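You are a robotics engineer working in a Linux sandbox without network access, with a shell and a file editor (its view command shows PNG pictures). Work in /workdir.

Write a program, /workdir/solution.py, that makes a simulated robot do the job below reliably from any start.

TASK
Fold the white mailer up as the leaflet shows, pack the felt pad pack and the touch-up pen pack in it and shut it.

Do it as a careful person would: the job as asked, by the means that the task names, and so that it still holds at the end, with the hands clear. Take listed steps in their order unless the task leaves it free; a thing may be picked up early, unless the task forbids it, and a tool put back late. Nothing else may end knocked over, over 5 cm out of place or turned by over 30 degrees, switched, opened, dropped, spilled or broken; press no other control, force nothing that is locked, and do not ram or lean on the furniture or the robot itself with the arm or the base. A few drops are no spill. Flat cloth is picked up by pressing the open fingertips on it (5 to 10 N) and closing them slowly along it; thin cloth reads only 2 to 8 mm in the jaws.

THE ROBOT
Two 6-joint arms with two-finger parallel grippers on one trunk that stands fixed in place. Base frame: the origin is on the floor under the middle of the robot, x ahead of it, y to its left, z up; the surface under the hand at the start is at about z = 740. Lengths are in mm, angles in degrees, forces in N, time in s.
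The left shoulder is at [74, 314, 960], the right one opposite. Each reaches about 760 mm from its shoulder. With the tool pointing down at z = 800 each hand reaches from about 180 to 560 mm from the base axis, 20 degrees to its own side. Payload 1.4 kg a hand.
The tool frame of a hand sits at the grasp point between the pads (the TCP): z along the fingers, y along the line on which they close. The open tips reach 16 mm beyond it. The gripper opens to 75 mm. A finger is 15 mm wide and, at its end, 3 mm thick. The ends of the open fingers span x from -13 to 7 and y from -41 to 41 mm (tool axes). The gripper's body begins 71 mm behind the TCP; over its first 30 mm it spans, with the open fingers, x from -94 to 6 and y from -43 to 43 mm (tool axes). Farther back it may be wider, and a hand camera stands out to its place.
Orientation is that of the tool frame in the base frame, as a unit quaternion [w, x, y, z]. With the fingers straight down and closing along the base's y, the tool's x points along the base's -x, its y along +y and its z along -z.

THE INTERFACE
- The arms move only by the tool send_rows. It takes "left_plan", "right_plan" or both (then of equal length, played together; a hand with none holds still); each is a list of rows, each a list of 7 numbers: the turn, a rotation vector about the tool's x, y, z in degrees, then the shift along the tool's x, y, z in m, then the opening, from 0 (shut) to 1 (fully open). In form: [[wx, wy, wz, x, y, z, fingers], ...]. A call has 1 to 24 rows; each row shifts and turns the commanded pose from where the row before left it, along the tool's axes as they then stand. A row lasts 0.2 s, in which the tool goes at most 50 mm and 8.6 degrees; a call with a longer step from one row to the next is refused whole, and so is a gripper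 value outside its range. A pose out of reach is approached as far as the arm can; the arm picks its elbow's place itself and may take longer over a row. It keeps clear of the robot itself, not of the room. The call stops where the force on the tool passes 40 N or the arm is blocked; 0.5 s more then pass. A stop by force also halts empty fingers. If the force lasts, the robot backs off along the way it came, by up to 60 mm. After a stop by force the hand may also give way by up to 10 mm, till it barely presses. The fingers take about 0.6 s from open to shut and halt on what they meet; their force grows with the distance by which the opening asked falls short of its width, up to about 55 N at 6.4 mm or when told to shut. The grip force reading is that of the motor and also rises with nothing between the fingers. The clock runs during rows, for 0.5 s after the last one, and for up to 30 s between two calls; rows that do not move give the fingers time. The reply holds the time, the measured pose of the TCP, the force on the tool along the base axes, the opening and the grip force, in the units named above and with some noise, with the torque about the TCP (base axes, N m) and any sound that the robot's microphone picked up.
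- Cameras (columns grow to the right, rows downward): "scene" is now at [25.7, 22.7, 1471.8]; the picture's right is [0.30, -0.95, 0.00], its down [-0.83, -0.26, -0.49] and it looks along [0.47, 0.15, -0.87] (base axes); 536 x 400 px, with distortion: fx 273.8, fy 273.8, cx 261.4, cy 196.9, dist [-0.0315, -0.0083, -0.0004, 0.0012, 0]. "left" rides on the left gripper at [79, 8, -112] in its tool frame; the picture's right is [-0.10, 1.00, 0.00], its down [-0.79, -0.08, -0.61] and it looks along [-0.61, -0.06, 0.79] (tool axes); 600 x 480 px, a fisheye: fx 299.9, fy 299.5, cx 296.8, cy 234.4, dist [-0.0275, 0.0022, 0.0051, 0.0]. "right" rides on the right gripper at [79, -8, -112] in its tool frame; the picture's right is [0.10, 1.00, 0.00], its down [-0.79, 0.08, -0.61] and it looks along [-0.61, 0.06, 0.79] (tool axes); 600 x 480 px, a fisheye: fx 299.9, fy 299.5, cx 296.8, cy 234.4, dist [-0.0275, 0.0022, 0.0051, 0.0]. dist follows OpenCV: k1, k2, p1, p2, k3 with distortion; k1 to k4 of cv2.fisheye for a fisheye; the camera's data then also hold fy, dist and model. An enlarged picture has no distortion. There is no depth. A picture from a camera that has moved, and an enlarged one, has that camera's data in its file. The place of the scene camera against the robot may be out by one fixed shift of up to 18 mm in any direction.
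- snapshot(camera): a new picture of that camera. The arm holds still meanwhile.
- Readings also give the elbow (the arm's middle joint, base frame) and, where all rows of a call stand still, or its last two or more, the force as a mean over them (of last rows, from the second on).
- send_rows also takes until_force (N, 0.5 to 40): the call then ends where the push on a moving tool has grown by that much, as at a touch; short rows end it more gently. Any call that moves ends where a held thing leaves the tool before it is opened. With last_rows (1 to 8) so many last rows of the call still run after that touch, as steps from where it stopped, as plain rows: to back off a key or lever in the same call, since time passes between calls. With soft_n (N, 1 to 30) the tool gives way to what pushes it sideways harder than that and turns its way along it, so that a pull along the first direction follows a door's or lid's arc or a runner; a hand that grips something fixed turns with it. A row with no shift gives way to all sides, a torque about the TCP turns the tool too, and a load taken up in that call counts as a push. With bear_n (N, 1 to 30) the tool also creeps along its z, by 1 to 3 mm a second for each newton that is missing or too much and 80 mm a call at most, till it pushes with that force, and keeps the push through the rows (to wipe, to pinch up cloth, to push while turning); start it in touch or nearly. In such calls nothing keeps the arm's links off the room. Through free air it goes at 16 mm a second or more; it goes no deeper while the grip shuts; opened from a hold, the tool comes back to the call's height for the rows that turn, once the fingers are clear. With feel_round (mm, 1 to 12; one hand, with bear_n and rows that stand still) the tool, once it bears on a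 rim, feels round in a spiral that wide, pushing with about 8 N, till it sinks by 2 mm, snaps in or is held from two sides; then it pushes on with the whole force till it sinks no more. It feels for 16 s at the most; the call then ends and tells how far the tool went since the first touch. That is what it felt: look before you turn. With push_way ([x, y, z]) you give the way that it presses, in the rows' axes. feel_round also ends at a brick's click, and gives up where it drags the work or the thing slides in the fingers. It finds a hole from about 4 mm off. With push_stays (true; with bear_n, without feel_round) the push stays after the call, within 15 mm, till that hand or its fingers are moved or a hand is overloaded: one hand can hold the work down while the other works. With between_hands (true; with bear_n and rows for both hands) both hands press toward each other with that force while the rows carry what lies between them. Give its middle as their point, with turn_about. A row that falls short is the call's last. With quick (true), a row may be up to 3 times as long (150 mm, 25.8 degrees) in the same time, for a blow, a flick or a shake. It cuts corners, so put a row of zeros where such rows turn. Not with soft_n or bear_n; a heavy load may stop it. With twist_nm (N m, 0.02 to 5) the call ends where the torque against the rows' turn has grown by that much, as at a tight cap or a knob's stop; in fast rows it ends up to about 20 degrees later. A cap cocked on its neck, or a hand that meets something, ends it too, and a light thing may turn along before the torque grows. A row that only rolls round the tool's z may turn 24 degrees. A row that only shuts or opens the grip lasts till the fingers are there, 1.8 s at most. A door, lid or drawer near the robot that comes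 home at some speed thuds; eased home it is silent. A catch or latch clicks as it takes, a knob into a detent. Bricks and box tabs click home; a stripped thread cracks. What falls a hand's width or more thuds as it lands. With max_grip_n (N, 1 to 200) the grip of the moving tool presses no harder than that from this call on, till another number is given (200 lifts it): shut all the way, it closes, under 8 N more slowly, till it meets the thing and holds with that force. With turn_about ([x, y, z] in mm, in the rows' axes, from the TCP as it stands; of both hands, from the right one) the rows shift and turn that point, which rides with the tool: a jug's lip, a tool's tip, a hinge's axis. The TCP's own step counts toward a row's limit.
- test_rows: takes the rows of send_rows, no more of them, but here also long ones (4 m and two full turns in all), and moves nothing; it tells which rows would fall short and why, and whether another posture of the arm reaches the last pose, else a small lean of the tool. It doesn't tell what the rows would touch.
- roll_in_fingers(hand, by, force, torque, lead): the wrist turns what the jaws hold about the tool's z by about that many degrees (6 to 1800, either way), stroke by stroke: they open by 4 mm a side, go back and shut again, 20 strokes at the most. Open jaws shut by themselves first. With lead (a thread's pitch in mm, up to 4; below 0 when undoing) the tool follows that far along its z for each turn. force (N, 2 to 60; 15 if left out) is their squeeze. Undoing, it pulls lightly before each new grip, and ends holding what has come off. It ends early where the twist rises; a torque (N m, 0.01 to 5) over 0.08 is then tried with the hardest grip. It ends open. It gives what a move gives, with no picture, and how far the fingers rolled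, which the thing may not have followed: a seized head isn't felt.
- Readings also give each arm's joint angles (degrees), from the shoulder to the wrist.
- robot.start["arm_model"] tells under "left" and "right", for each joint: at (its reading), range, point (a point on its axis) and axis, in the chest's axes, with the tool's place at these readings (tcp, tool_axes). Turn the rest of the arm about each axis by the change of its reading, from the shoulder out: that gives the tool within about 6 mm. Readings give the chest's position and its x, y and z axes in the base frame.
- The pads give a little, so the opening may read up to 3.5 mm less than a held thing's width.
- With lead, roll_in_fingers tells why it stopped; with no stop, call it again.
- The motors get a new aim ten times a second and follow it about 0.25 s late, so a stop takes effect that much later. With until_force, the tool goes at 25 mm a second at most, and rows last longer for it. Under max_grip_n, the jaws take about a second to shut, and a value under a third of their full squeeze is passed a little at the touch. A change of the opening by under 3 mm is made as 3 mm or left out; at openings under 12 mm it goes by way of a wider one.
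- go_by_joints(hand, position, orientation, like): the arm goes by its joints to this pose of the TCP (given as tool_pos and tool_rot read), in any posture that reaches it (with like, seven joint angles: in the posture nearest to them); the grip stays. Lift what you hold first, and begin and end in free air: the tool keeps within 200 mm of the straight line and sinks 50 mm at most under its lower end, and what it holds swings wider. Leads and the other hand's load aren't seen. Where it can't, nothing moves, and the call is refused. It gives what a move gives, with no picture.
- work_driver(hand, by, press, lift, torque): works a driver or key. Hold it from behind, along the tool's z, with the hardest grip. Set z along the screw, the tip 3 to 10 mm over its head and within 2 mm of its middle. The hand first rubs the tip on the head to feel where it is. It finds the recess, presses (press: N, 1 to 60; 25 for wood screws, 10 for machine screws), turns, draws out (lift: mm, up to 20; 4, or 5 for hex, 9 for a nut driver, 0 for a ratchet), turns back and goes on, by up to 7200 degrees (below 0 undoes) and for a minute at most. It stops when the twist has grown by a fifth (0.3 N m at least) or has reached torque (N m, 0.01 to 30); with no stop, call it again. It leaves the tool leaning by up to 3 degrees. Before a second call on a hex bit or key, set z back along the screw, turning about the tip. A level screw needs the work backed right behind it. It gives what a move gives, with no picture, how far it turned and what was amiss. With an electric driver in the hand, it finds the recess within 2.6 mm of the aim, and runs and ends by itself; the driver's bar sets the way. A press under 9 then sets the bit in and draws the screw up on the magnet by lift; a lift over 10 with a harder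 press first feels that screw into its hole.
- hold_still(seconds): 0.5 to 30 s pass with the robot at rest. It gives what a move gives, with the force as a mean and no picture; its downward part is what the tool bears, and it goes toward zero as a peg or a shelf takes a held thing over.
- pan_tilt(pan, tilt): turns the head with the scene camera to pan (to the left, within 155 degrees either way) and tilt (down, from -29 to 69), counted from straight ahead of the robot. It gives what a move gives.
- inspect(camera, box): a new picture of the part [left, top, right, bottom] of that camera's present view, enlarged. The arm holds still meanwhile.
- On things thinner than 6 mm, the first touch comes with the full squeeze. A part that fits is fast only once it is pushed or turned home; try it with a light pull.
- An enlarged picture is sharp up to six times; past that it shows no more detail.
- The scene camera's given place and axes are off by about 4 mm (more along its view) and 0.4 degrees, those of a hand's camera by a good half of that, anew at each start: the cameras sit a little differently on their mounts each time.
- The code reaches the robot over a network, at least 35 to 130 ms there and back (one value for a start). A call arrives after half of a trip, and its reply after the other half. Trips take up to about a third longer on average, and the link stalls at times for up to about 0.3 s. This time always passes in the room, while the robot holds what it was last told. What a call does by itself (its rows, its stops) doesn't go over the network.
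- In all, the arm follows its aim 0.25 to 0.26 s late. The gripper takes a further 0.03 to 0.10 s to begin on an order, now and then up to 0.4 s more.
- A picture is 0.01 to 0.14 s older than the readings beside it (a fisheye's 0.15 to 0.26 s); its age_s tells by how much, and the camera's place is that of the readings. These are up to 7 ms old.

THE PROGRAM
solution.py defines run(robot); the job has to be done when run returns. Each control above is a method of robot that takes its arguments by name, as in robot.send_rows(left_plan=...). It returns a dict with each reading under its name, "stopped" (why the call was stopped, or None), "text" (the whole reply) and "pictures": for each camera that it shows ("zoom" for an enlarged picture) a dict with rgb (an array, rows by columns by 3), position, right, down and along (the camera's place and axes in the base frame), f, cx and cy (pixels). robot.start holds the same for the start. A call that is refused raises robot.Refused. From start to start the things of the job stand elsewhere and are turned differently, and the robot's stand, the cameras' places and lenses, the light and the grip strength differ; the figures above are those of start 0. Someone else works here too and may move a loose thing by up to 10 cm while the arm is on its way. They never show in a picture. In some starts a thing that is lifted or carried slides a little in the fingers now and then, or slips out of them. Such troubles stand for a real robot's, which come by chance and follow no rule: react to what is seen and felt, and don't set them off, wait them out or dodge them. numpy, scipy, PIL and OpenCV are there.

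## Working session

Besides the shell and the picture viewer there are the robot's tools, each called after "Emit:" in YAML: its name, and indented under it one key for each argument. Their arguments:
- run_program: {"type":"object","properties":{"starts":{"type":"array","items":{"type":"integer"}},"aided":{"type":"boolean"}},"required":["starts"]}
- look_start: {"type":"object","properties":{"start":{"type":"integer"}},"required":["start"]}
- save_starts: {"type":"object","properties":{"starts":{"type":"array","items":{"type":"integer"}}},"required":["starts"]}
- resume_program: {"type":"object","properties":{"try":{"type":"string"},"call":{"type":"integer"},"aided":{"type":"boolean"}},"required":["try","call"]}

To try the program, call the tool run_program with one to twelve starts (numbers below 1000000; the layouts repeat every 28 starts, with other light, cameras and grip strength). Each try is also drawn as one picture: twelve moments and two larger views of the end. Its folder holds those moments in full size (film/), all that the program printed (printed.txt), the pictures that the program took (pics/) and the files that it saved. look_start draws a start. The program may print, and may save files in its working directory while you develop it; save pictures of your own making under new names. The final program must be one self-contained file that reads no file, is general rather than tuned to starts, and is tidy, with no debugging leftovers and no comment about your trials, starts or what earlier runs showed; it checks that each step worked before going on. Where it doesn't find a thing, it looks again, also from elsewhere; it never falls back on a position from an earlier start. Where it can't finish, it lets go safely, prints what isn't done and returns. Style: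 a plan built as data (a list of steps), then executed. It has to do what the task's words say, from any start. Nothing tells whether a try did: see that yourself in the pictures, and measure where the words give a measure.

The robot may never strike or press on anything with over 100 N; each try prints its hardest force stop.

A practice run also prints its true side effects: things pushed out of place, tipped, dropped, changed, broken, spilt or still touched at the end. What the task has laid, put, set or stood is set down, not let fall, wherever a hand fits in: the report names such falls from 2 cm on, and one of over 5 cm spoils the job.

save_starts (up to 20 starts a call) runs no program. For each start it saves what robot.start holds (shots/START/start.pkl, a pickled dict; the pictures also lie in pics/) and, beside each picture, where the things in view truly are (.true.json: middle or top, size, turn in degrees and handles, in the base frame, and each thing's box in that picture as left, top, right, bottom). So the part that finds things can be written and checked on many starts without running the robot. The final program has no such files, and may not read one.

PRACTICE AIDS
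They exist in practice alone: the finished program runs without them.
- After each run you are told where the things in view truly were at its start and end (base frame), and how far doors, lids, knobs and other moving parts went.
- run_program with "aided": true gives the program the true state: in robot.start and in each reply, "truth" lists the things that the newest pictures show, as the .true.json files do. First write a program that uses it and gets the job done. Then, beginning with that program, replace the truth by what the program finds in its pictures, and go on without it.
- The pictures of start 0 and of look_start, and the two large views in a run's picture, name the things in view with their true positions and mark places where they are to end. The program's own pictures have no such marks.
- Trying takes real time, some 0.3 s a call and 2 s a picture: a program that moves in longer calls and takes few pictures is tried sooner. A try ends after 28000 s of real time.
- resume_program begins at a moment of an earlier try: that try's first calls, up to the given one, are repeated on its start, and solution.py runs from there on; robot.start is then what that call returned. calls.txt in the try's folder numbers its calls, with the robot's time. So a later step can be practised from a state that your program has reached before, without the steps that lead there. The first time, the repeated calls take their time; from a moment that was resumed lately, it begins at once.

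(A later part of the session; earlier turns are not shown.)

Emit:
run_program:
  starts: [24,25,26,27]

```text
start 24: the program ran to its end; ended at 1421 s after 782 calls; force stops 0; side effects: none; picture: runs/117_start24/film.png
truly, at the start (base frame, mm): white mailer middle [487.0, 108.0, 741.0], turned -111.0 degrees; felt pad pack middle [411.0, -199.0, 748.0], turned 58.0 degrees; white mailer inside top [490.0, 107.0, 743.0], turned -111.0 degrees; touch-up pen pack middle [675.0, 315.0, 748.0], turned 159.0 degrees; white mailer right front ear middle [373.0, 31.0, 741.0], turned to -0.0 degrees (shut 90.0, open 0.0); white mailer right inner wall middle [421.0, -66.0, 741.0], turned to -0.0 degrees (shut 90.0, open 0.0); white mailer right wall top middle [432.0, -37.0, 741.0], turned to -0.0 degrees (shut 90.0, open 0.0); white mailer right outer wall middle [444.0, -6.0, 741.0], turned to -0.0 degrees (shut 90.0, open 0.0); white mailer front wall middle [412.0, 137.0, 741.0], turned to 0.0 degrees (shut 90.0, open 0.0); white mailer right back ear middle [521.0, -25.0, 741.0], turned to 0.0 degrees (shut 90.0, open 0.0); white mailer back wall middle [562.0, 80.0, 741.0], turned to -0.0 degrees (shut 90.0, open 0.0); white mailer left front ear middle [452.0, 241.0, 741.0], turned to -0.0 degrees (shut 90.0, open 0.0); white mailer right lid wing middle [600.0, -44.0, 741.0], turned to 0.0 degrees (shut 90.0, open 0.0); white mailer left outer wall middle [530.0, 223.0, 741.0], turned to -0.0 degrees (shut 90.0, open 0.0); white mailer lid middle [636.0, 52.0, 741.0], turned to -0.0 degrees (shut 90.0, open 0.0); white mailer left wall top middle [541.0, 253.0, 741.0], turned to -0.0 degrees (shut 90.0, open 0.0)
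truly, at the end (base frame, mm): white mailer middle [441.0, 59.0, 741.0], turned -90.0 degrees; felt pad pack middle [468.0, 41.0, 751.0], turned 92.0 degrees; white mailer inside top [445.0, 59.0, 743.0], turned -90.0 degrees; touch-up pen pack middle [430.0, 217.0, 748.0], turned 90.0 degrees; white mailer left front ear middle [412.0, 149.0, 769.0], turned to 89.4 degrees (shut 90.0, open 0.0); white mailer left wall top middle [441.0, 149.0, 800.0], turned to 81.2 degrees (shut 90.0, open 0.0); white mailer left lid wing middle [494.0, 162.0, 850.0], turned to -1.0 degrees (shut 90.0, open 0.0); white mailer left outer wall middle [441.0, 152.0, 771.0], turned to 89.6 degrees (shut 90.0, open 0.0); white mailer left inner wall middle [441.0, 145.0, 772.0], turned to 98.0 degrees (shut 90.0, open 0.0); white mailer front wall middle [390.0, 59.0, 770.0], turned to 89.2 degrees (shut 90.0, open 0.0); white mailer tuck flap middle [495.0, 59.0, 925.0], turned to -0.0 degrees (shut 90.0, open 0.0); white mailer lid middle [494.0, 59.0, 849.0], turned to -0.2 degrees (shut 90.0, open 0.0)
truly, parts that move: white mailer right front ear turns from 90 (shut) to 0 (open) degrees: -0 at the start, -24.4 to 172 on the way, 89.5 at the end; white mailer right inner wall turns from 90 (shut) to 0 (open) degrees: -0 at the start, -0 to 111.3 on the way, 94.7 at the end; white mailer right wall top turns from 90 (shut) to 0 (open) degrees: -0 at the start, -0.5 to 85.9 on the way, 84.5 at the end; white mailer right outer wall turns from 90 (shut) to 0 (open) degrees: -0 at the start, -0.1 to 90.6 on the way, 89.5 at the end; white mailer front wall turns from 90 (shut) to 0 (open) degrees: 0 at the start, 0 to 145.1 on the way, 89.2 at the end; white mailer right back ear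 turns from 90 (shut) to 0 (open) degrees: 0 at the start, -24.1 to 172 on the way, 89.4 at the end; white mailer back wall turns from 90 (shut) to 0 (open) degrees: -0 at the start, -0 to 146.4 on the way, 89.4 at the end; white mailer left front ear turns from 90 (shut) to 0 (open) degrees: -0 at the start, -24.4 to 168 on the way, 89.4 at the end
pack the pen pack: stopped in row 12 (left hand): the held thing left the tool; the commanded pose is now the measured one
pack the pen pack: the pen pack cannot be reached
pack the pen pack: the pen pack cannot be reached
pack the pen pack: the pen pack cannot be reached
pack the pen pack: the pen pack cannot be reached
pack the pen pack: the pen pack cannot be reached
Not done: pack the pen pack; fold the tuck in; fold the right wing in; fold the left wing in; shut the lid

start 25: the program ran to its end; ended at 1098 s after 461 calls; force stops 0; side effects: none; picture: runs/117_start25/film.png
truly, at the start (base frame, mm): white mailer middle [404.0, 122.0, 741.0], turned -93.0 degrees; felt pad pack middle [363.0, -170.0, 748.0], turned 96.0 degrees; white mailer inside top [408.0, 122.0, 743.0], turned -93.0 degrees; touch-up pen pack middle [538.0, 333.0, 748.0], turned -76.0 degrees; white mailer right front ear middle [319.0, 14.0, 741.0], turned to -0.0 degrees (shut 90.0, open 0.0); white mailer right wall top middle [396.0, -33.0, 741.0], turned to -0.0 degrees (shut 90.0, open 0.0); white mailer right inner wall middle [394.0, -64.0, 741.0], turned to -0.0 degrees (shut 90.0, open 0.0); white mailer right outer wall middle [398.0, -1.0, 741.0], turned to -0.0 degrees (shut 90.0, open 0.0); white mailer front wall middle [324.0, 126.0, 741.0], turned to 0.0 degrees (shut 90.0, open 0.0); white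 mailer right back ear middle [477.0, 5.0, 741.0], turned to 0.0 degrees (shut 90.0, open 0.0); white mailer back wall middle [485.0, 117.0, 741.0], turned to -0.0 degrees (shut 90.0, open 0.0); white mailer left front ear middle [331.0, 238.0, 741.0], turned to -0.0 degrees (shut 90.0, open 0.0); white mailer right lid wing middle [558.0, 10.0, 741.0], turned to 0.0 degrees (shut 90.0, open 0.0); white mailer left inner wall middle [414.0, 308.0, 741.0], turned to -0.0 degrees (shut 90.0, open 0.0); white mailer left outer wall middle [411.0, 244.0, 741.0], turned to -0.0 degrees (shut 90.0, open 0.0); white mailer lid middle [564.0, 113.0, 741.0], turned to -0.0 degrees (shut 90.0, open 0.0)
truly, at the end (base frame, mm): white mailer middle [458.0, 41.0, 741.0], turned -89.0 degrees; touch-up pen pack middle [445.0, 41.0, 751.0], turned -89.0 degrees; white mailer left wall top middle [457.0, 131.0, 800.0], turned to 80.3 degrees (shut 90.0, open 0.0); white mailer left front ear middle [427.0, 131.0, 769.0], turned to 89.5 degrees (shut 90.0, open 0.0); white mailer left outer wall middle [456.0, 135.0, 771.0], turned to 89.6 degrees (shut 90.0, open 0.0); white mailer left inner wall middle [457.0, 128.0, 772.0], turned to 98.9 degrees (shut 90.0, open 0.0); white mailer left lid wing middle [458.0, 123.0, 776.0], turned to 91.6 degrees (shut 90.0, open 0.0); white mailer front wall middle [406.0, 40.0, 770.0], turned to 89.3 degrees (shut 90.0, open 0.0); white mailer tuck flap middle [409.0, 40.0, 769.0], turned to 88.1 degrees (shut 90.0, open 0.0); mailer leaflet middle [687.0, -311.0, 873.0], turned -88.0 degrees; white mailer right front ear middle [430.0, -49.0, 769.0], turned to 89.5 degrees (shut 90.0, open 0.0); white mailer right wall top middle [460.0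, -49.0, 800.0], turned to 80.0 degrees (shut 90.0, open 0.0)
truly, parts that move: white mailer right front ear turns from 90 (shut) to 0 (open) degrees: -0 at the start, -23.9 to 172 on the way, 89.5 at the end; white mailer right wall top turns from 90 (shut) to 0 (open) degrees: -0 at the start, -0.3 to 98.4 on the way, 80 at the end; white mailer right inner wall turns from 90 (shut) to 0 (open) degrees: -0 at the start, -1.3 to 111.2 on the way, 99.2 at the end; white mailer right outer wall turns from 90 (shut) to 0 (open) degrees: -0 at the start, -0.4 to 90.6 on the way, 89.6 at the end; white mailer front wall turns from 90 (shut) to 0 (open) degrees: 0 at the start, 0 to 144.9 on the way, 89.3 at the end; white mailer right back ear turns from 90 (shut) to 0 (open) degrees: 0 at the start, -26.4 to 172 on the way, 89.5 at the end; white mailer back wall turns from 90 (shut) to 0 (open) degrees: -0 at the start, -0 to 147.2 on the way, 91.2 at the end; white mailer left front ear turns from 90 (shut) to 0 (open) degrees: -0 at the start, -23.9 to 170.6 on the way, 89.5 at the end
The mailer is folded, packed and shut.

start 26: the program ran to its end; ended at 1101 s after 470 calls; force stops 0; side effects: none; picture: runs/117_start26/film.png
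truly, at the start (base frame, mm): white mailer middle [468.0, -56.0, 741.0], turned -69.0 degrees; felt pad pack middle [444.0, -317.0, 748.0], turned 25.0 degrees; white mailer inside top [471.0, -55.0, 743.0], turned -69.0 degrees; touch-up pen pack middle [365.0, 221.0, 748.0], turned -68.0 degrees; white mailer left inner wall middle [399.0, 117.0, 741.0], turned to -0.0 degrees (shut 90.0, open 0.0); white mailer left front ear middle [353.0, 19.0, 741.0], turned to -0.0 degrees (shut 90.0, open 0.0); white mailer left wall top middle [411.0, 88.0, 741.0], turned to -0.0 degrees (shut 90.0, open 0.0); white mailer left outer wall middle [423.0, 58.0, 741.0], turned to -0.0 degrees (shut 90.0, open 0.0); white mailer left back ear middle [500.0, 77.0, 741.0], turned to 0.0 degrees (shut 90.0, open 0.0); white mailer front wall middle [393.0, -86.0, 741.0], turned to 0.0 degrees (shut 90.0, open 0.0); white mailer back wall middle [543.0, -27.0, 741.0], turned to -0.0 degrees (shut 90.0, open 0.0); white mailer left lid wing middle [579.0, 98.0, 741.0], turned to 0.0 degrees (shut 90.0, open 0.0); white mailer right front ear middle [435.0, -190.0, 741.0], turned to -0.0 degrees (shut 90.0, open 0.0); white mailer lid middle [616.0, 2.0, 741.0], turned to -0.0 degrees (shut 90.0, open 0.0); white mailer right outer wall middle [512.0, -170.0, 741.0], turned to -0.0 degrees (shut 90.0, open 0.0); white mailer right back ear middle [582.0, -132.0, 741.0], turned to 0.0 degrees (shut 90.0, open 0.0)
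truly, at the end (base frame, mm): white mailer middle [441.0, 22.0, 741.0], turned -89.0 degrees; touch-up pen pack middle [427.0, 19.0, 751.0], turned -91.0 degrees; white mailer left wall top middle [440.0, 112.0, 800.0], turned to 79.8 degrees (shut 90.0, open 0.0); white mailer left front ear middle [410.0, 112.0, 769.0], turned to 89.5 degrees (shut 90.0, open 0.0); white mailer left outer wall middle [440.0, 116.0, 771.0], turned to 89.6 degrees (shut 90.0, open 0.0); white mailer left inner wall middle [440.0, 109.0, 773.0], turned to 99.4 degrees (shut 90.0, open 0.0); white mailer left lid wing middle [441.0, 103.0, 776.0], turned to 92.0 degrees (shut 90.0, open 0.0); white mailer right wall top middle [442.0, -68.0, 800.0], turned to 83.1 degrees (shut 90.0, open 0.0); white mailer right outer wall middle [443.0, -71.0, 771.0], turned to 89.6 degrees (shut 90.0, open 0.0); white mailer right inner wall middle [442.0, -64.0, 772.0], turned to 96.1 degrees (shut 90.0, open 0.0); white mailer right lid wing middle [443.0, -56.0, 777.0], turned to 101.0 degrees (shut 90.0, open 0.0); white mailer right back ear middle [471.0, -67.0, 769.0], turned to 89.5 degrees (shut 90.0, open 0.0)
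truly, parts that move: white mailer left inner wall turns from 90 (shut) to 0 (open) degrees: -0 at the start, -0 to 113 on the way, 99.4 at the end; white mailer left front ear turns from 90 (shut) to 0 (open) degrees: -0 at the start, -27.4 to 172 on the way, 89.5 at the end; white mailer left wall top turns from 90 (shut) to 0 (open) degrees: -0 at the start, -0 to 95.8 on the way, 79.8 at the end; white mailer left outer wall turns from 90 (shut) to 0 (open) degrees: -0 at the start, -0 to 90.5 on the way, 89.6 at the end; white mailer left back ear turns from 90 (shut) to 0 (open) degrees: 0 at the start, -27.8 to 168.1 on the way, 89.5 at the end; white mailer front wall turns from 90 (shut) to 0 (open) degrees: 0 at the start, 0 to 146.1 on the way, 89.3 at the end; white mailer back wall turns from 90 (shut) to 0 (open) degrees: -0 at the start, -0 to 148.1 on the way, 91.2 at the end; white mailer left lid wing turns from 90 (shut) to 0 (open) degrees: 0 at the start, -15.7 to 157.2 on the way, 92 at the end
The mailer is folded, packed and shut.

start 27: the program ran to its end; ended at 1080 s after 469 calls; force stops 0; side effects: none; picture: runs/117_start27/film.png
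truly, at the start (base frame, mm): white mailer middle [474.0, -61.0, 741.0], turned -66.0 degrees; felt pad pack middle [463.0, -412.0, 748.0], turned 52.0 degrees; white mailer inside top [477.0, -60.0, 743.0], turned -66.0 degrees; touch-up pen pack middle [605.0, 278.0, 748.0], turned -159.0 degrees; white mailer left inner wall middle [398.0, 109.0, 741.0], turned to -0.0 degrees (shut 90.0, open 0.0)
truly, at the end (base frame, mm): white mailer middle [461.0, 19.0, 741.0], turned -87.0 degrees; touch-up pen pack middle [445.0, 19.0, 751.0], turned 90.0 degrees; white mailer left wall top middle [456.0, 109.0, 800.0], turned to 80.2 degrees (shut 90.0, open 0.0); white mailer left front ear middle [427.0, 107.0, 769.0], turned to 89.5 degrees (shut 90.0, open 0.0); white mailer left outer wall middle [456.0, 112.0, 771.0], turned to 89.6 degrees (shut 90.0, open 0.0); white mailer left inner wall middle [456.0, 105.0, 772.0], turned to 99.0 degrees (shut 90.0, open 0.0); white mailer left lid wing middle [458.0, 101.0, 776.0], turned to 89.7 degrees (shut 90.0, open 0.0); white mailer right front ear middle [437.0, -73.0, 769.0], turned to 89.5 degrees (shut 90.0, open 0.0); white mailer right wall top middle [466.0, -71.0, 800.0], turned to 80.2 degrees (shut 90.0, open 0.0); white mailer right outer wall middle [466.0, -74.0, 771.0], turned to 89.6 degrees (shut 90.0, open 0.0); white mailer right inner wall middle [466.0, -67.0, 772.0], turned to 99.0 degrees (shut 90.0, open 0.0); white mailer right lid wing middle [466.0, -59.0, 776.0], turned to 100.9 degrees (shut 90.0, open 0.0)
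truly, parts that move: white mailer left inner wall turns from 90 (shut) to 0 (open) degrees: -0 at the start, -0 to 117.8 on the way, 99 at the end; white mailer right front ear turns from 90 (shut) to 0 (open) degrees: -0 at the start, -22.1 to 172 on the way, 89.5 at the end; white mailer right inner wall turns from 90 (shut) to 0 (open) degrees: -0 at the start, -0 to 108.8 on the way, 99 at the end; white mailer right wall top turns from 90 (shut) to 0 (open) degrees: -0 at the start, -0.5 to 98.5 on the way, 80.2 at the end; white mailer front wall turns from 90 (shut) to 0 (open) degrees: 0 at the start, 0 to 144.2 on the way, 89.3 at the end; white mailer right outer wall turns from 90 (shut) to 0 (open) degrees: -0 at the start, -0.1 to 90.6 on the way, 89.6 at the end; white mailer left wall top turns from 90 (shut) to 0 (open) degrees: -0 at the start, -0 to 99.2 on the way, 80.2 at the end; white mailer left outer wall turns from 90 (shut) to 0 (open) degrees: -0 at the start, -0 to 90.4 on the way, 89.6 at the end
The mailer is folded, packed and shut.
```

```bash
cd /workdir; cat fin/prep.py; tail -5 runs/117_start24/calls.txt | cut -c1-200; grep -n "left the tool" runs/117_start24/calls.txt | cut -c1-200
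```

```text
# ---------------------------------------------------------------- getting ready
GRASP_HEIGHT = 8
# The head's pan and tilt from which to look for the mailer, one after the other.
GAZES = [(0, 60), (0, 54), (15, 58), (-15, 58), (0, 66), (30, 58)]
# From where the hands' cameras look at the blank: the place against its middle, and azimuth, dip and roll.
SIGHTS = [(-70, 130, 130, 50, 80, 0), (-20, 110, 90, 85, 55, 0), (-30, 100, 80, 80, 50, 70),
          (-70, 110, 80, 20, 55, 0), (-50, 110, 80, 50, 55, -60)]


def lowest(R, opening):
    """The corner of the fingertips that is lowest in this orientation."""
    corners = np.array([[x, y, TIP] for x in (-6, 6) for y in (-opening / 2, opening / 2)])
    height = corners @ R[2]
    return corners[height < height.min() + .01].mean(0)


def grasps(pack, dip, offset=0.):
    """The two poses that take a pack by its long sides, with the fingers leaning only along it."""
    return [tips_at([*at(pack, -way * offset * X)[:2], TABLE + GRASP_HEIGHT], tool(heading(pack) + 90 - 90 * way, dip))
            for way in (1, -1)]


def carried(start, end, spin, n=7):
    """Poses from start to the place end, turned by spin about the upright on the way."""
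    return [pose(start[:3, 3] + (end - start[:3, 3]) * t, rot(Z, spin * t) @ start[:3, :3])
            for t in np.linspace(0, 1, n)]


class Bench:
    """Finding the things, and bringing them to where both hands can work on them."""

    def __init__(self, robot):
        self.rig = Rig(robot)
        self.left, self.right = self.rig.left, self.rig.right
        self.eyes = self.box = self.place = self.edge = self.leaflet = None
        self.packs, self.taken, self.calibrations, self.tries = {}, {}, 0, 0

    def other(self, arm):
        return self.left if arm is self.right else self.right

    def move(self, paths, **options):
        stopped = self.rig.move(paths, **options)
        if stopped:
            raise Trouble(stopped)

    def go(self, arm, *waypoints, **options):
        self.move({arm: list(waypoints)}, **options)

    def clearance(self, arm, q):
        """How far the hand and forearm are from the leaflet in this posture."""
        T, _, points = arm.true_chain(q)
        links = [points[2:5].mean(0), *points[2:5], 2 * points[4] - at(T, WRIST)]
        return min(off_leaflet(self.leaflet, at(T, HAND)), off_leaflet(self.leaflet, links) - 45)

    def ease(self, arm, poses):
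        """The least margin to the joints' stops (degrees) and the leaflet (mm) at these poses; -1 if out of reach."""
        margins = [min(arm.margin(q), self.clearance(arm, q) - 10) for q in arm.postures(poses)]
        return min(margins) if len(margins) == len(poses) else -1

    def free_route(self, arm, goal):
        """Joint readings through which the arm gets to this pose, if need be by way of places nearer the robot."""
        drawn = [pose([min(T[0, 3], 390), T[1, 3], max(T[2, 3], 860)], T[:3, :3]) for T in (arm.goal, goal)]
        first, second, end = ([*arm.postures([T])] for T in (*drawn, goal))
        if not end:
            raise Trouble(f'the {arm.name} arm does not reach {goal[:3, 3].round()}')

        def room(route):
            steps = [q for a, b in zip([arm.goal_q, *route], route) for q in np.linspace(a, b, 12)]
            return [min(self.clearance(arm, q), at(arm.true_chain(q)[0], HAND)[:, 2].min() - TABLE) for q in steps]
        for route in (end, second + end, first + end, first + second + end):
            rooms = room(route)
            if min(rooms) > min(30, rooms[0] - 4, rooms[-1] - 4):
                return route
        raise Trouble(f'the {arm.name} arm finds no free way')

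    def travel(self, goals, **options):
        stopped = self.rig.travel({arm: self.free_route(arm, T) for arm, T in goals.items()}, **options)
        if stopped:
            raise Trouble(stopped)

    def clear_view(self, *arms, aside=420):
        self.travel({arm: pose([250, arm.side * aside, 950], DOWN) for arm in arms or (self.left, self.right)})

    def find_blank(self, level=False):
        for aside in (None, 420, 520):
            if aside:
                self.clear_view(aside=aside)
            self.box = self.eyes.blank(level)
            if self.box is not None:
                return
        raise Trouble('the flat mailer is not to be seen')

    def survey(self):
        """Find the blank, the table's edge and the leaflet, and choose a work place."""
        self.clear_view()
        self.eyes = Eyes(self.rig, *GAZES[self.tries])
        self.find_blank(level=True)
        view = self.eyes.wide()
        self.edge = spot_table_edge(view)
        self.leaflet = spot_leaflet(view, self.box, self.edge)
        if self.leaflet is None:
            self.leaflet = spot_leaflet(self.eyes.glance(-25), self.box, self.edge)
        self.choose_place()

    def choose_place(self):
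        """Where both hands reach the mailer, clear of the leaflet. On a far table it juts over the edge."""
        near, left = (np.inf, -np.inf) if self.leaflet is None else self.leaflet
        x = np.median([self.edge + 128, 434, near - 100] if self.edge < 315 else [self.edge + 70, 434, self.edge + 80])
        self.place = on_table(x, max(20, left + np.interp(near - x, [100, 170, 220], [168, 152, 120])))

    def sight(self, arm, wide=False):
        """Learn from the flat blank in the hand's camera where the hand truly is."""
        pic = self.rig.snapshot(arm)
        if not arm.sightings:
            arm.mount = fit_mount(pic, arm.mount)
        tilts = [(0, 0, 0), *np.r_[np.eye(3), -np.eye(3)] * 5] if wide else [(0, 0, 0)]
        reaches = (40, 25, 14, 8, 4, 3, 3) if wide else (8, 4, 3, 3)
        for tilt in tilts:
            guess = nudge(arm.now, [0, 0, 0, *tilt])
            camera, _, count, share = fit_flat(pic, lambda x: (nudge(guess, x) @ arm.mount, self.box),
                                               np.array([8, 8, 8, 4, 4, 4.]), reaches)
            if share > .75 and count > 60:
                arm.learn(camera)
                return True
        return False

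    def calibrate(self):
        """Show each hand's camera the blank from five postures."""
        kept = {arm: (list(arm.sightings), arm.errors) for arm in (self.left, self.right)}
        blank = self.box
        middle = np.clip(blank[:3, 3], [390, -40, 0], [450, 90, FLOOR])
        self.move({arm: [OPENING] for arm in kept})
        for x, y, z, azimuth, dip, roll in SIGHTS:
            self.travel({arm: pose(middle + [x, arm.side * y, z], tool(-arm.side * azimuth, dip, -arm.side * roll))
                         for arm in kept})
            self.move({arm: [None] for arm in kept}, rest=1)
            for arm in kept:
                self.sight(arm, wide=len(arm.sightings) < 4)
        self.clear_view()
        self.find_blank()
        shift = np.abs(at(self.box, EDGE_POINT) - at(blank, EDGE_POINT)).max()
        if shift > 2 or any(len(arm.sightings) < len(old) + 4 for arm, (old, _) in kept.items()):
            for arm in kept:
                (arm.sightings, arm.errors), arm.local = kept[arm], np.zeros(6)
            raise Trouble('the hand cameras did not see the mailer lying still')
        self.calibrations += 1

    def hand_view(self, arm):
        pic = self.rig.snapshot(arm)
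        return View(pic, arm.now @ arm.mount)

    def views(self, arm):
        """Pictures of the table, from more and more places."""
        yield self.eyes.wide()
        for aside in (420, 520, 320):
            self.clear_view(aside=aside)
            yield self.eyes.wide()
            yield from map(self.hand_view, (arm, self.other(arm)))
        yield from map(self.eyes.glance, (30 * arm.side, -30 * arm.side))

    def find_pack(self, name, arm):
        for view in self.views(arm):
            pack = spot_pack(view, name)
            if pack is not None:
                self.packs[name] = pack
                return pack
        raise Trouble(f'the {name} is not to be seen')

    def best_way(self, arm, ways):
        """Of these lists of poses, the first that stays well off the joints' stops and the leaflet, or the best."""
        best = (3, None)
        for way in ways:
            ease = self.ease(arm, [raised(way[0], 70), *way, raised(way[-1], 70)])
            best = max(best, (ease, way), key=lambda option: option[0])
            if ease > 18:
                break
        return best[1]

    def pull_in(self, arm, pack):
        """Draw a pack that lies too far off toward the shoulder, with the fingertips on its top."""
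        away = unit((pack[:3, 3] - arm.points[0]) * [1, 1, 0])
        R = tool(np.degrees(np.arctan2(away[1], away[0])), 46)
        T = tips_at([*pack[:2, 3], TABLE + 17], R, lowest(R, 0))
        self.travel({arm: nudge(T, [*away[:2] * -40, 70, 0, 0, 0])})
        self.go(arm, (raised(T, 25), 16))
        near = pose(-away * 90) @ T
        self.go(arm, T, [0, 0, -5], (near, list(-2 * away - 5 * Z)), [0, 0, 0], raised(near, 70), speed=8)

    def take(self, arm, name, ways):
        """Grip a pack. ways(pack) lists ways to carry it, each beginning with a grasp; the one chosen is returned."""
        pack, width = self.find_pack(name, arm), PACKS[name][1]
        for _ in range(6):
            way = self.best_way(arm, ways(pack))
            if way is None:
                self.pull_in(arm, pack)
                seen = None
            else:
                self.travel({arm: raised(way[0], 70)})
                self.go(arm, OPENING, rest=1)
                seen = spot_pack(self.hand_view(arm), name)
            if seen is None:
                self.clear_view(arm)
                pack = self.find_pack(name, arm)
                continue
            swing = wrap(2 * (heading(seen) - heading(pack))) / 2
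            if np.linalg.norm(gap(pack, seen)[0]) < 15 and abs(swing) < 8:
                break
            pack = seen
        else:
            raise Trouble(f'the {name} cannot be reached')
        self.log('seen %s' % np.r_[gap(pack, seen)[0][:2], swing])
        grasp = slid(pack, [*gap(pack, seen)[0][:2], swing]) @ inv(pack) @ way[0]
        self.go(arm, raised(grasp, 26), speed=8, rest=1)
        still = spot_pack(self.hand_view(arm), name)
        self.log('still %s' % (still is not None and gap(seen, still)[0][:2]))
        if still is None or np.linalg.norm(gap(seen, still)[0]) < 12:
            self.go(arm, min(OPENING, width + 26), grasp, speed=8, rest=1)
            if gap(grasp, arm.now)[0][2] < 5:
                self.set_grip(arm, 0)
        self.log('gripped')
        if abs(arm.width - width) > 6:
            self.release(arm, OPENING)
            raise Trouble(f'the fingers missed the {name}')
        self.taken[arm] = grasp
        return [grasp, *way[1:]]

    def set_grip(self, arm, opening):
        """Shut the fingers gently on a pack or open them, in one step: an opening near its width would crush it."""
        arm.grip = opening
        self.taken.pop(arm, None)
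        self.go(arm, None, rest=3 if opening else 6, max_grip_n=10)

    def carry(self, arm, name, *poses, speed=14):
        self.go(arm, *poses, speed=speed, spin=5, rest=1, carrying=True)
        if arm.width < PACKS[name][1] - 6:
            raise Trouble(f'the {name} slipped out of the fingers')

    def release(self, arm, opening):
        self.set_grip(arm, opening)
        self.go(arm, (raised(arm.goal, 70), [0, 0, 0]), speed=10, max_grip_n=200)

    def put_back(self, arm):
        """Set a pack that is still in the hand down where it was taken."""
        self.go(arm, raised(arm.goal, max(0, TABLE + 100 - at(arm.goal, END)[2])), speed=10)
        self.travel({arm: raised(self.taken[arm], 95)})
        self.go(arm, self.taken[arm], speed=8, rest=1)
        self.release(arm, OPENING)

    def parked(self, name):
        """Whether a pack lies clear of the room that the hands and the mailer need, and within easy reach."""
        if name not in self.packs:
            return False
        x, y, _ = at(self.packs[name], CUBE * PACKS[name]).T
        return np.abs(y - self.place[1, 3]).min() > 335 and x.mean() < self.place[0, 3] + 66

    def park(self, name, arm):
        """Set a pack aside, lengthwise to the robot if it can, carrying it just over the table."""
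        self.find_pack(name, arm)
        if self.parked(name):
            return
        past_blank = min((at(self.box, EDGE_POINT)[:, 1] * arm.side).max() + 110, 510)
        spot = np.array([max(self.place[0, 3] - 20, self.edge + 80),
                         arm.side * max(arm.side * self.place[1, 3] + 405, past_blank), 0])

        def ways(pack):
            square = -wrap(2 * heading(pack)) / 2
            for spin, dip in itertools.product((square, square / 2, 0, 35, -35, 70, -70), (90, 75, 60)):
                for grasp in grasps(pack, dip):
                    yield carried(grasp, spot + grasp[:3, 3] * Z + rot(Z, spin) @ gap(pack, grasp)[0] * (X + Y), spin)
        way = self.take(arm, name, ways)
        self.carry(arm, name, *[raised(T, 14) for T in way])
        self.carry(arm, name, (way[-1], [0, 0, -2]), speed=4)
        self.log('down')
        self.release(arm, min(OPENING, PACKS[name][1] + 20))
        self.clear_view(arm)
        self.find_pack(name, arm)

    def shove(self, paths):
        """Skim the fingertips over the table, a step at a time, and lift them as soon as one of them sticks."""
        def ways(k):
            return {arm: unit(gap(path[k - 1], path[k])[0]) for arm, path in paths.items()}
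        stopped = self.rig.move({arm: [raised(path[0], 8), (path[0], [0, 0, -1.5])] for arm, path in paths.items()},
                                speed=8)
        for k in range(1, len(paths[self.left])):
            if stopped or any(np.linalg.norm(at(arm.goal, END) - at(arm.now, END)) > 9 for arm in paths):
                break
            stopped = self.rig.move({arm: [(paths[arm][k], list(.8 * way - 1.5 * Z))] for arm, way in ways(k).items()},
                                    speed=7)
        self.log('stroke %d of %d' % (k, len(paths[self.left]) - 1))
        back = {arm: pose(at(arm.now, END) - at(arm.goal, END) - 3 * ways(k)[arm]) @ arm.goal for arm in paths}
        self.rig.move({arm: [([0, 0, 0], raised(T, 4)), raised(T, 60)] for arm, T in back.items()}, speed=14)

    def in_place(self):
        d, w = gap(self.box, self.place)
        return abs(d[0]) < 10 and -14 < d[1] < 9 and abs(w[2]) < 3

    def slide_blank(self):
        """Slide and turn the flat blank to its place between a fingertip of each hand, stroke by stroke.
        After that the packs are to be looked for anew."""
        pusher = Pusher((self.left, self.right), self.edge, self.leaflet, self.packs)
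        for _ in range(24):
            self.find_blank()
            if self.in_place():
                self.packs.clear()
                return
            paths, blank = pusher.plan(self.box, self.place, max(25 - 9 * self.tries, 7)), self.box
            self.travel({arm: raised(path[0], 50) for arm, path in paths.items()})
            self.move({arm: [0] for arm in paths})
            if not any([self.sight(arm) for arm in paths]):
                self.find_blank()
                if np.abs(at(self.box, EDGE_POINT) - at(blank, EDGE_POINT)).max() > 8:
                    continue
                self.travel({arm: raised(path[0], 50) for arm, path in paths.items()})
            self.shove(paths)
        raise Trouble('the mailer does not follow the fingers')
778 1416.1 s send_rows
779 1416.2 s snapshot
780 1416.4 s inspect
781 1418.6 s inspect
782 1421.4 s send_rows
```

View /workdir/runs/117_start24/film.png

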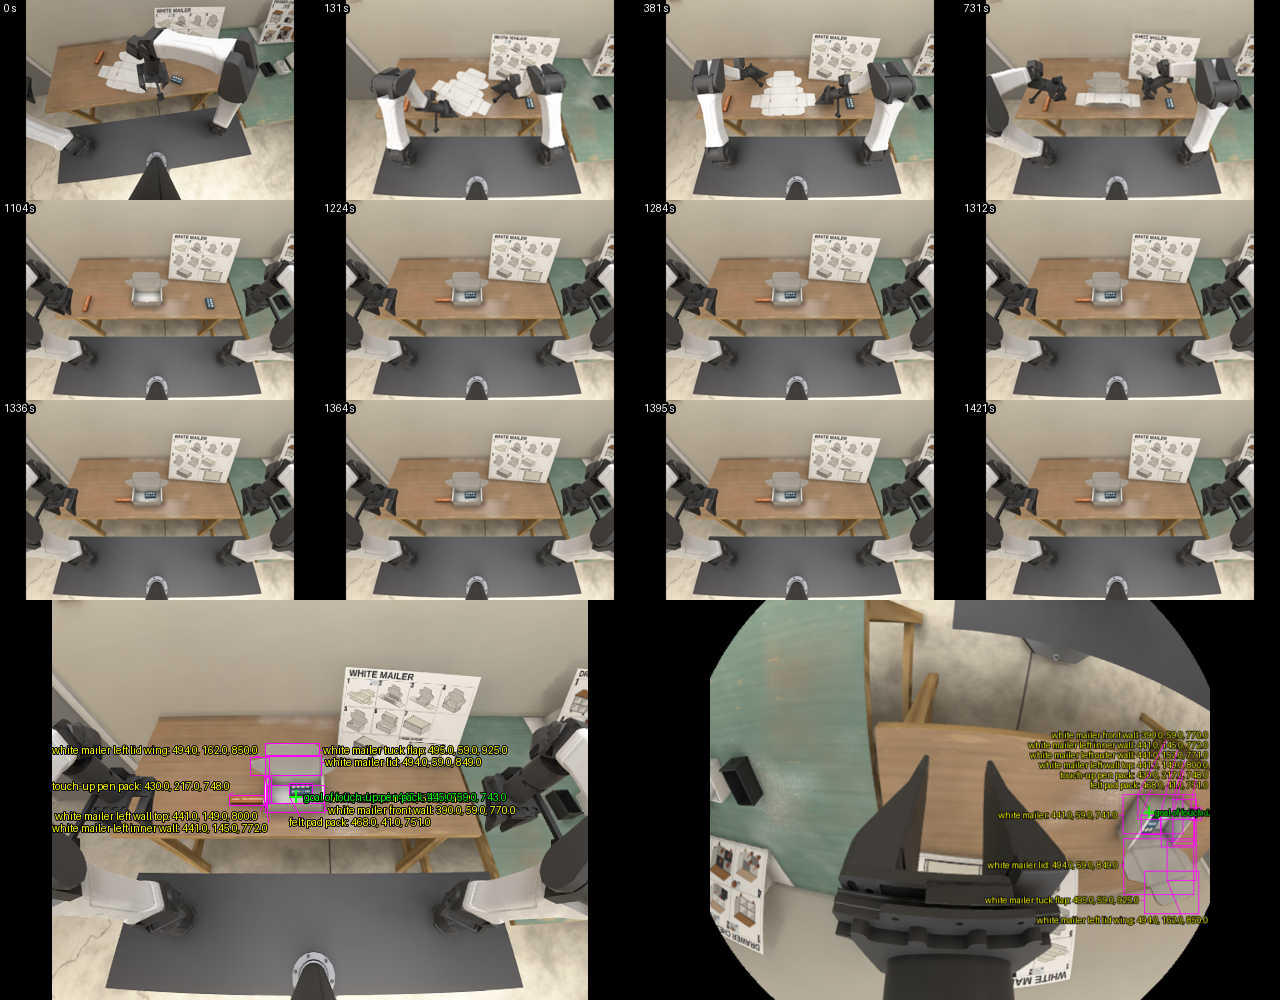

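```bash
cd /workdir; sed -n 590,660p runs/117_start24/calls.txt | awk '{printf "%s %s %s; ", $1,$2,$4}'; echo; ls runs/117_start24/pics | tail -150 | grep png | head -40 | tr '\n' ' '; cat fin/see.py
```

```text
590 1151.2 send_rows; 591 1152.8 send_rows; 592 1152.9 snapshot; 593 1155.0 send_rows; 594 1155.0 snapshot; 595 1157.8 send_rows; 596 1161.4 send_rows; 597 1166.8 send_rows; 598 1168.0 send_rows; 599 1171.5 send_rows; 600 1172.5 send_rows; 601 1173.5 send_rows; 602 1175.2 send_rows; 603 1176.0 go_by_joints; 604 1176.1 inspect; 605 1180.2 send_rows; 606 1181.0 go_by_joints; 607 1181.1 inspect; 608 1181.2 snapshot; 609 1184.1 send_rows; 610 1186.1 send_rows; 611 1186.2 snapshot; 612 1189.1 send_rows; 613 1189.1 snapshot; 614 1192.1 send_rows; 615 1193.1 send_rows; 616 1193.2 snapshot; 617 1196.1 send_rows; 618 1196.1 snapshot; 619 1199.1 send_rows; 620 1200.1 send_rows; 621 1200.2 snapshot; 622 1203.0 send_rows; 623 1203.1 snapshot; 624 1206.1 send_rows; 625 1207.1 send_rows; 626 1207.1 snapshot; 627 1210.0 send_rows; 628 1210.1 snapshot; 629 1213.1 send_rows; 630 1214.0 send_rows; 631 1214.1 snapshot; 632 1217.2 send_rows; 633 1217.2 snapshot; 634 1220.2 send_rows; 635 1221.2 send_rows; 636 1221.3 snapshot; 637 1224.2 send_rows; 638 1224.2 snapshot; 639 1225.1 send_rows; 640 1227.3 send_rows; 641 1230.5 send_rows; 642 1231.9 send_rows; 643 1233.9 send_rows; 644 1234.0 inspect; 645 1238.4 send_rows; 646 1238.5 inspect; 647 1238.6 snapshot; 648 1241.6 send_rows; 649 1242.6 send_rows; 650 1242.6 snapshot; 651 1245.5 send_rows; 652 1245.6 snapshot; 653 1248.6 send_rows; 654 1249.5 send_rows; 655 1249.6 snapshot; 656 1252.6 send_rows; 657 1252.7 snapshot; 658 1255.7 send_rows; 659 1256.6 send_rows; 660 1256.7 snapshot; 
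657_scene.png 660_left.png 662_scene.png 665_left.png 667_scene.png 670_left.png 672_scene.png 675_left.png 677_scene.png 680_left.png 682_scene.png 685_left.png 687_scene.png 693_zoom.png 695_zoom.png 696_scene.png 699_left.png 701_scene.png 704_left.png 706_scene.png 709_left.png 711_scene.png 714_left.png 716_scene.png 719_left.png 721_scene.png 724_left.png 726_scene.png 727_zoom.png 729_zoom.png 730_scene.png 733_left.png 735_scene.png 738_left.png 740_scene.png 743_left.png 745_scene.png 748_left.png 750_scene.png 753_left.png 

# ---------------------------------------------------------------- seeing
TABLE = 740.0
FLOOR = TABLE + 1.4
CUBE = np.array(list(itertools.product((-.5, .5), repeat=3)))
PACKS = {'felt pad pack': np.array([75., 45, 17]), 'pen pack': np.array([115., 28, 17])}


def on_table(x, y, yaw=0., z=FLOOR):
    return pose([x, y, z], rot(Z, yaw))


def heading(T):
    return np.degrees(np.arctan2(T[1, 0], T[0, 0]))


def slid(T, v):
    """Pose T shifted by v[:2] and turned by v[2] on the table."""
    return nudge(T, [v[0], v[1], 0, 0, 0, v[2]])


def closed(image, size):
    """The image with its small gaps filled."""
    return cv2.morphologyEx(image, cv2.MORPH_CLOSE, np.ones((size, size)))


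def opened(image, size):
    """The image without its small specks."""
    return cv2.morphologyEx(image, cv2.MORPH_OPEN, np.ones((size, size)))


def grown(image, size):
    return cv2.dilate(image, np.ones((size, size)))


class View:
    """A picture, with its colours measured against those of the table top."""

    def __init__(self, pic, camera, wood=None):
        self.pic, self.camera = pic, camera
        rgb = cv2.GaussianBlur(pic['rgb'].astype('f4'), (0, 0), .7)
        if wood is None:
            r, g, b = colours = rgb.reshape(-1, 3)[::7].T
            wood = np.median(colours.T[(r > 90) & (b < .72 * r) & (g > .66 * r)], 0)
        self.wood = wood
        self.r, self.g, self.b = np.moveaxis(rgb / wood, -1, 0)
        self.white = np.clip((self.b - 1.25) / .45, 0, 1)

    def pixels(self, P):
        return project(self.pic, self.camera, P)

    def faces(self, lit=False):
        """How much each pixel looks like a white face of the card, or only like a well lit one, from 0 to 1."""
        blue = self.b - self.r
        around, red = closed(blue, 7), closed(self.r, 7)
        signs = [(around / np.maximum(red * red, .2) - .08) / .2, blue / np.maximum(around, .05) * 1.25 - .1,
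                 (red - .35) / .3]
        return np.prod(np.clip(signs[:2 + lit], 0, 1), 0)

    def grey(self):
        """The ratio of blue to red in things without colour."""
        return np.median((self.b / (self.r + .01))[self.b > 1.3 * self.r + .02])

    def tint(self, name):
        """How much each pixel looks like this pack, from 0 to 1: its top and sides, and its colour alone."""
        green = (self.g + .03) / (self.r + .03)
        if name == 'pen pack':
            return (np.clip((.98 - green) / .2, 0, 1),) * 2
        body = np.clip((green - 1.04) / .24, 0, 1) * np.clip((1.15 - self.r) / .25, 0, 1)
        return body, body * np.clip(cv2.GaussianBlur(self.b - self.grey() * self.r, (0, 0), 2) / .08, 0, 1)

    def from_above(self, image, z, step, x=(130, 870), y=(-560, 560)):
        """The image as a map of the level z: rows run along x, columns along y."""
        x, y = np.arange(*x, step), np.arange(*y, step)
        uv = self.pixels(np.stack(np.broadcast_arrays(x[:, None], y, z), -1)).astype('f4')
        return cv2.remap(image.astype('f4'), uv[..., 0], uv[..., 1], cv2.INTER_LINEAR), x, y


def best_match(chart, x, y, shape, yaws, margin):
    """Where on a chart the polygons shape(yaw) are filled best, with the least of anything around them."""
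    step, best = x[1] - x[0], (-np.inf, None)
    half = int((max(np.hypot(*p.T).max() for yaw in yaws for p in shape(yaw)) + margin) / step) + 1
    chart = cv2.copyMakeBorder(chart, half, half, half, half, cv2.BORDER_CONSTANT, value=0)
    for yaw in yaws:
        body = np.zeros((2 * half + 1,) * 2, 'f4')
        for p in shape(yaw):
            cv2.fillPoly(body, [((p / step + half)[:, ::-1] * 16).astype('i4')], 1, shift=4)
        rim = grown(body, int(margin / step) * 2 + 1) - body
        score = (cv2.matchTemplate(chart, body / body.sum(), cv2.TM_CCORR)
                 - cv2.matchTemplate(np.abs(chart), rim / rim.sum(), cv2.TM_CCORR))
        i, j = np.unravel_index(score.argmax(), score.shape)
        if score[i, j] > best[0]:
            best = score[i, j], (x[i], y[j], yaw)
    return best


def spot_blank(view):
    """Rough pose of the flat blank anywhere on the table, or None."""
    def outline(yaw):
        return [panel[3] @ rot(Z, yaw)[:2, :2].T for panel in PANELS.values()]
    score, place = best_match(*view.from_above(view.white, TABLE + CARD, 4.), outline, range(0, 360, 3), 16)
    return on_table(*place) if score > .55 else None


def spot_pack(view, name):
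    """Pose of a pack that lies anywhere on the table, or None."""
    size, (body, colour) = PACKS[name], view.tint(name)
    corners, middle = CUBE * size, TABLE + size[2] / 2

    def silhouette(yaw, slant=np.zeros(2)):
        P = corners @ rot(Z, yaw).T
        return [cv2.convexHull((P[:, :2] + P[:, 2:] * slant).astype('f4'))[:, 0]]

    def filled(tint, step, *window):
        chart, x, y = view.from_above(tint, middle, step, *window)
        chart = closed(chart, int(8 / step) * 2 + 1)
        return chart - .6 * (1 - chart) * view.from_above(view.white, middle, step, *window)[0], x, y
    score, (x, y, yaw) = best_match(*filled(colour, 3.), silhouette, range(0, 180, 6), 15)
    if score < .5:
        return None
    slant = ([x, y] - view.camera[:2, 3]) / (view.camera[2, 3] - middle)
    score, place = best_match(*filled(body, .7, (x - 90, x + 90), (y - 90, y + 90)), lambda a: silhouette(a, slant),
                              yaw + np.arange(-12, 12.1, 1.5), 9)
    return on_table(*place, middle) if score > .55 else None


def shows_in_tray(view, box, name):
    """Whether enough of this pack shows in the mailer's tray."""
    length, width, height = PACKS[name]
    colour = view.tint(name)[0] > .7 if name == 'pen pack' else view.b > 1.45 * view.grey() * (view.r + .02)
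    x, y = np.arange(-45, 75.), np.arange(-90, 91.)
    uv = view.pixels(at(box, np.stack(np.broadcast_arrays(x[:, None], y, CARD / 2 + height), -1))).astype('f4')
    chart = cv2.remap(colour.astype('u1'), uv[..., 0], uv[..., 1], cv2.INTER_NEAREST)
    return opened(closed(chart, 5), 4).sum() >= .15 * length * width


def spot_table_edge(view):
    """How far ahead of the robot the table top begins."""
    chart, x, y = view.from_above(view.r * (view.b < 1.25 * view.r), TABLE, 2.)
    level = np.percentile(chart[:, np.abs(y) < 480], 70, axis=1)
    top = level > .85 * np.median(level[(x > 360) & (x < 460)])
    return x[np.argmax(np.convolve(top, np.ones(25), 'valid') == 25)]


def spot_leaflet(view, blank, edge):
    """The near left corner of the leaflet's stand, or None."""
    chart, x, y = view.from_above((view.b > 1.3) & (view.b > 1.45 * view.r), TABLE, 3.)
    chart = (chart > .5) & (x[:, None] > edge + 150) & (x[:, None] < edge + 500) & (y < 100) & (y > -400)
    covered = np.zeros(chart.shape, 'u1')
    for panel in PANELS.values():
        outline = at(blank, np.c_[panel[3], np.zeros(len(panel[3]))])[:, :2]
        cv2.fillPoly(covered, [((outline - [x[0], y[0]]) / 3)[:, ::-1].round().astype('i4')], 1)
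    chart = closed(chart.astype('u1'), 3) > grown(covered, 7)
    _, labels, stats, _ = cv2.connectedComponentsWithStats(opened(chart.astype('u1'), 5))
    if len(stats) < 2 or stats[1:, 4].max() < 600:
        return None
    i, j = np.nonzero(labels == 1 + stats[1:, 4].argmax())
    near = np.percentile(x[i], 1)
    return np.array([near, np.percentile(y[j][x[i] < near + 50], 99.5)])


def fit_flat(pic, place, spread, reaches):
    """Fit the flat blank's outline; place(x) gives the camera's and the blank's pose for the unknowns x.
    Returns both poses, and the number and the share of the edge points that agree with them."""
    blue = cv2.GaussianBlur(pic['rgb'][:, :, 2].astype('f4'), (0, 0), .7)
    dark = grown(opened((pic['rgb'].max(2) < 85).astype('u1'), 7), 9).astype('f4')
    P, x = EDGE_POINT + [0, 0, CARD / 2], np.zeros(len(spread))
    for reach in reaches:
        C, T = place(x)
        uv = project(pic, C, at(T, P))
        n = unit(project(pic, C, at(T, P + np.cross([0, 0, 1], EDGE_NORMAL))) - uv)[:, ::-1] * [1, -1]
        n *= np.sign(((project(pic, C, at(T, P + EDGE_NORMAL)) - uv) * n).sum(1))[:, None]
        s = np.arange(-reach - 1, reach + 1.1, .5)
        profile = sample(blue, uv[:, None] + n[:, None] * s[:, None])
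        drop, s = (profile[:, :-4] - profile[:, 4:]) * (profile[:, :-4] > 110), s[2:-2]
        k = np.clip(np.argmax(drop * np.exp(-.5 * (s / reach) ** 2), 1), 1, len(s) - 2)
        a, b, c = (drop[np.arange(len(k)), k + i] for i in (-1, 0, 1))
        found = uv + n * (s[k] + .5 * np.clip(.5 * (a - c) / (a - 2 * b + c - 1e-6), -1, 1))[:, None]
        ok = (b > 20) & (uv > 4).all(1) & (uv < np.array(blue.shape[::-1]) - 4).all(1)
        ok &= (sample(dark, found) < .1) & (sample(dark, uv) < .1)

        def misfit(x):
            C, T = place(x)
            return np.r_[((project(pic, C, at(T, P[ok])) - found[ok]) * n[ok]).sum(1), x / spread * .3]
        fit = least_squares(misfit, x, loss='cauchy', f_scale=max(.4, reach / 6), max_nfev=8)
        x = fit.x
    good = (np.abs(fit.fun[:ok.sum()]) < 1).sum()
    return *place(x), good, good / max(ok.sum(), 1)


def finger_tips(pic, mount):
    """Pixels of the two open fingertips in a hand camera's picture, or None where they do not stand out."""
    found = []
    u, v = np.meshgrid(*[np.arange(-16, 16.01, .25)] * 2)
    for uv in project(pic, mount, TIP_MARKS):
        patch = sample(pic['rgb'].max(2).astype('f4'), np.stack([u, v], -1) + uv)
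        low, high = np.percentile(patch, (6, 65))
        labels = cv2.connectedComponents((patch < (low + high) / 2).astype('u1'))[1]
        finger = labels == np.bincount(labels[-1][labels[-1] > 0], minlength=2).argmax()
        if high - low < 60 or not finger.any():
            return None
        end = finger & (v < v[finger].min() + 3)
        if not 12 < end.sum() / 16 < 22:
            return None
        found.append(uv + [u[end].mean(), v[end].mean()])
    return np.array(found)


def fit_mount(pic, mount):
    """The hand camera's pose in the tool frame, from where it sees the fingertips."""
    tips, spread = finger_tips(pic, mount), np.array([2, 2, 2, .25, .25, .25])
    if tips is None:
        return mount

    def misfit(x):
        return np.r_[(project(pic, nudge(mount, x), TIP_MARKS) - tips).ravel() / .3, x / spread]
    return nudge(mount, least_squares(misfit, np.zeros(6)).x)
```

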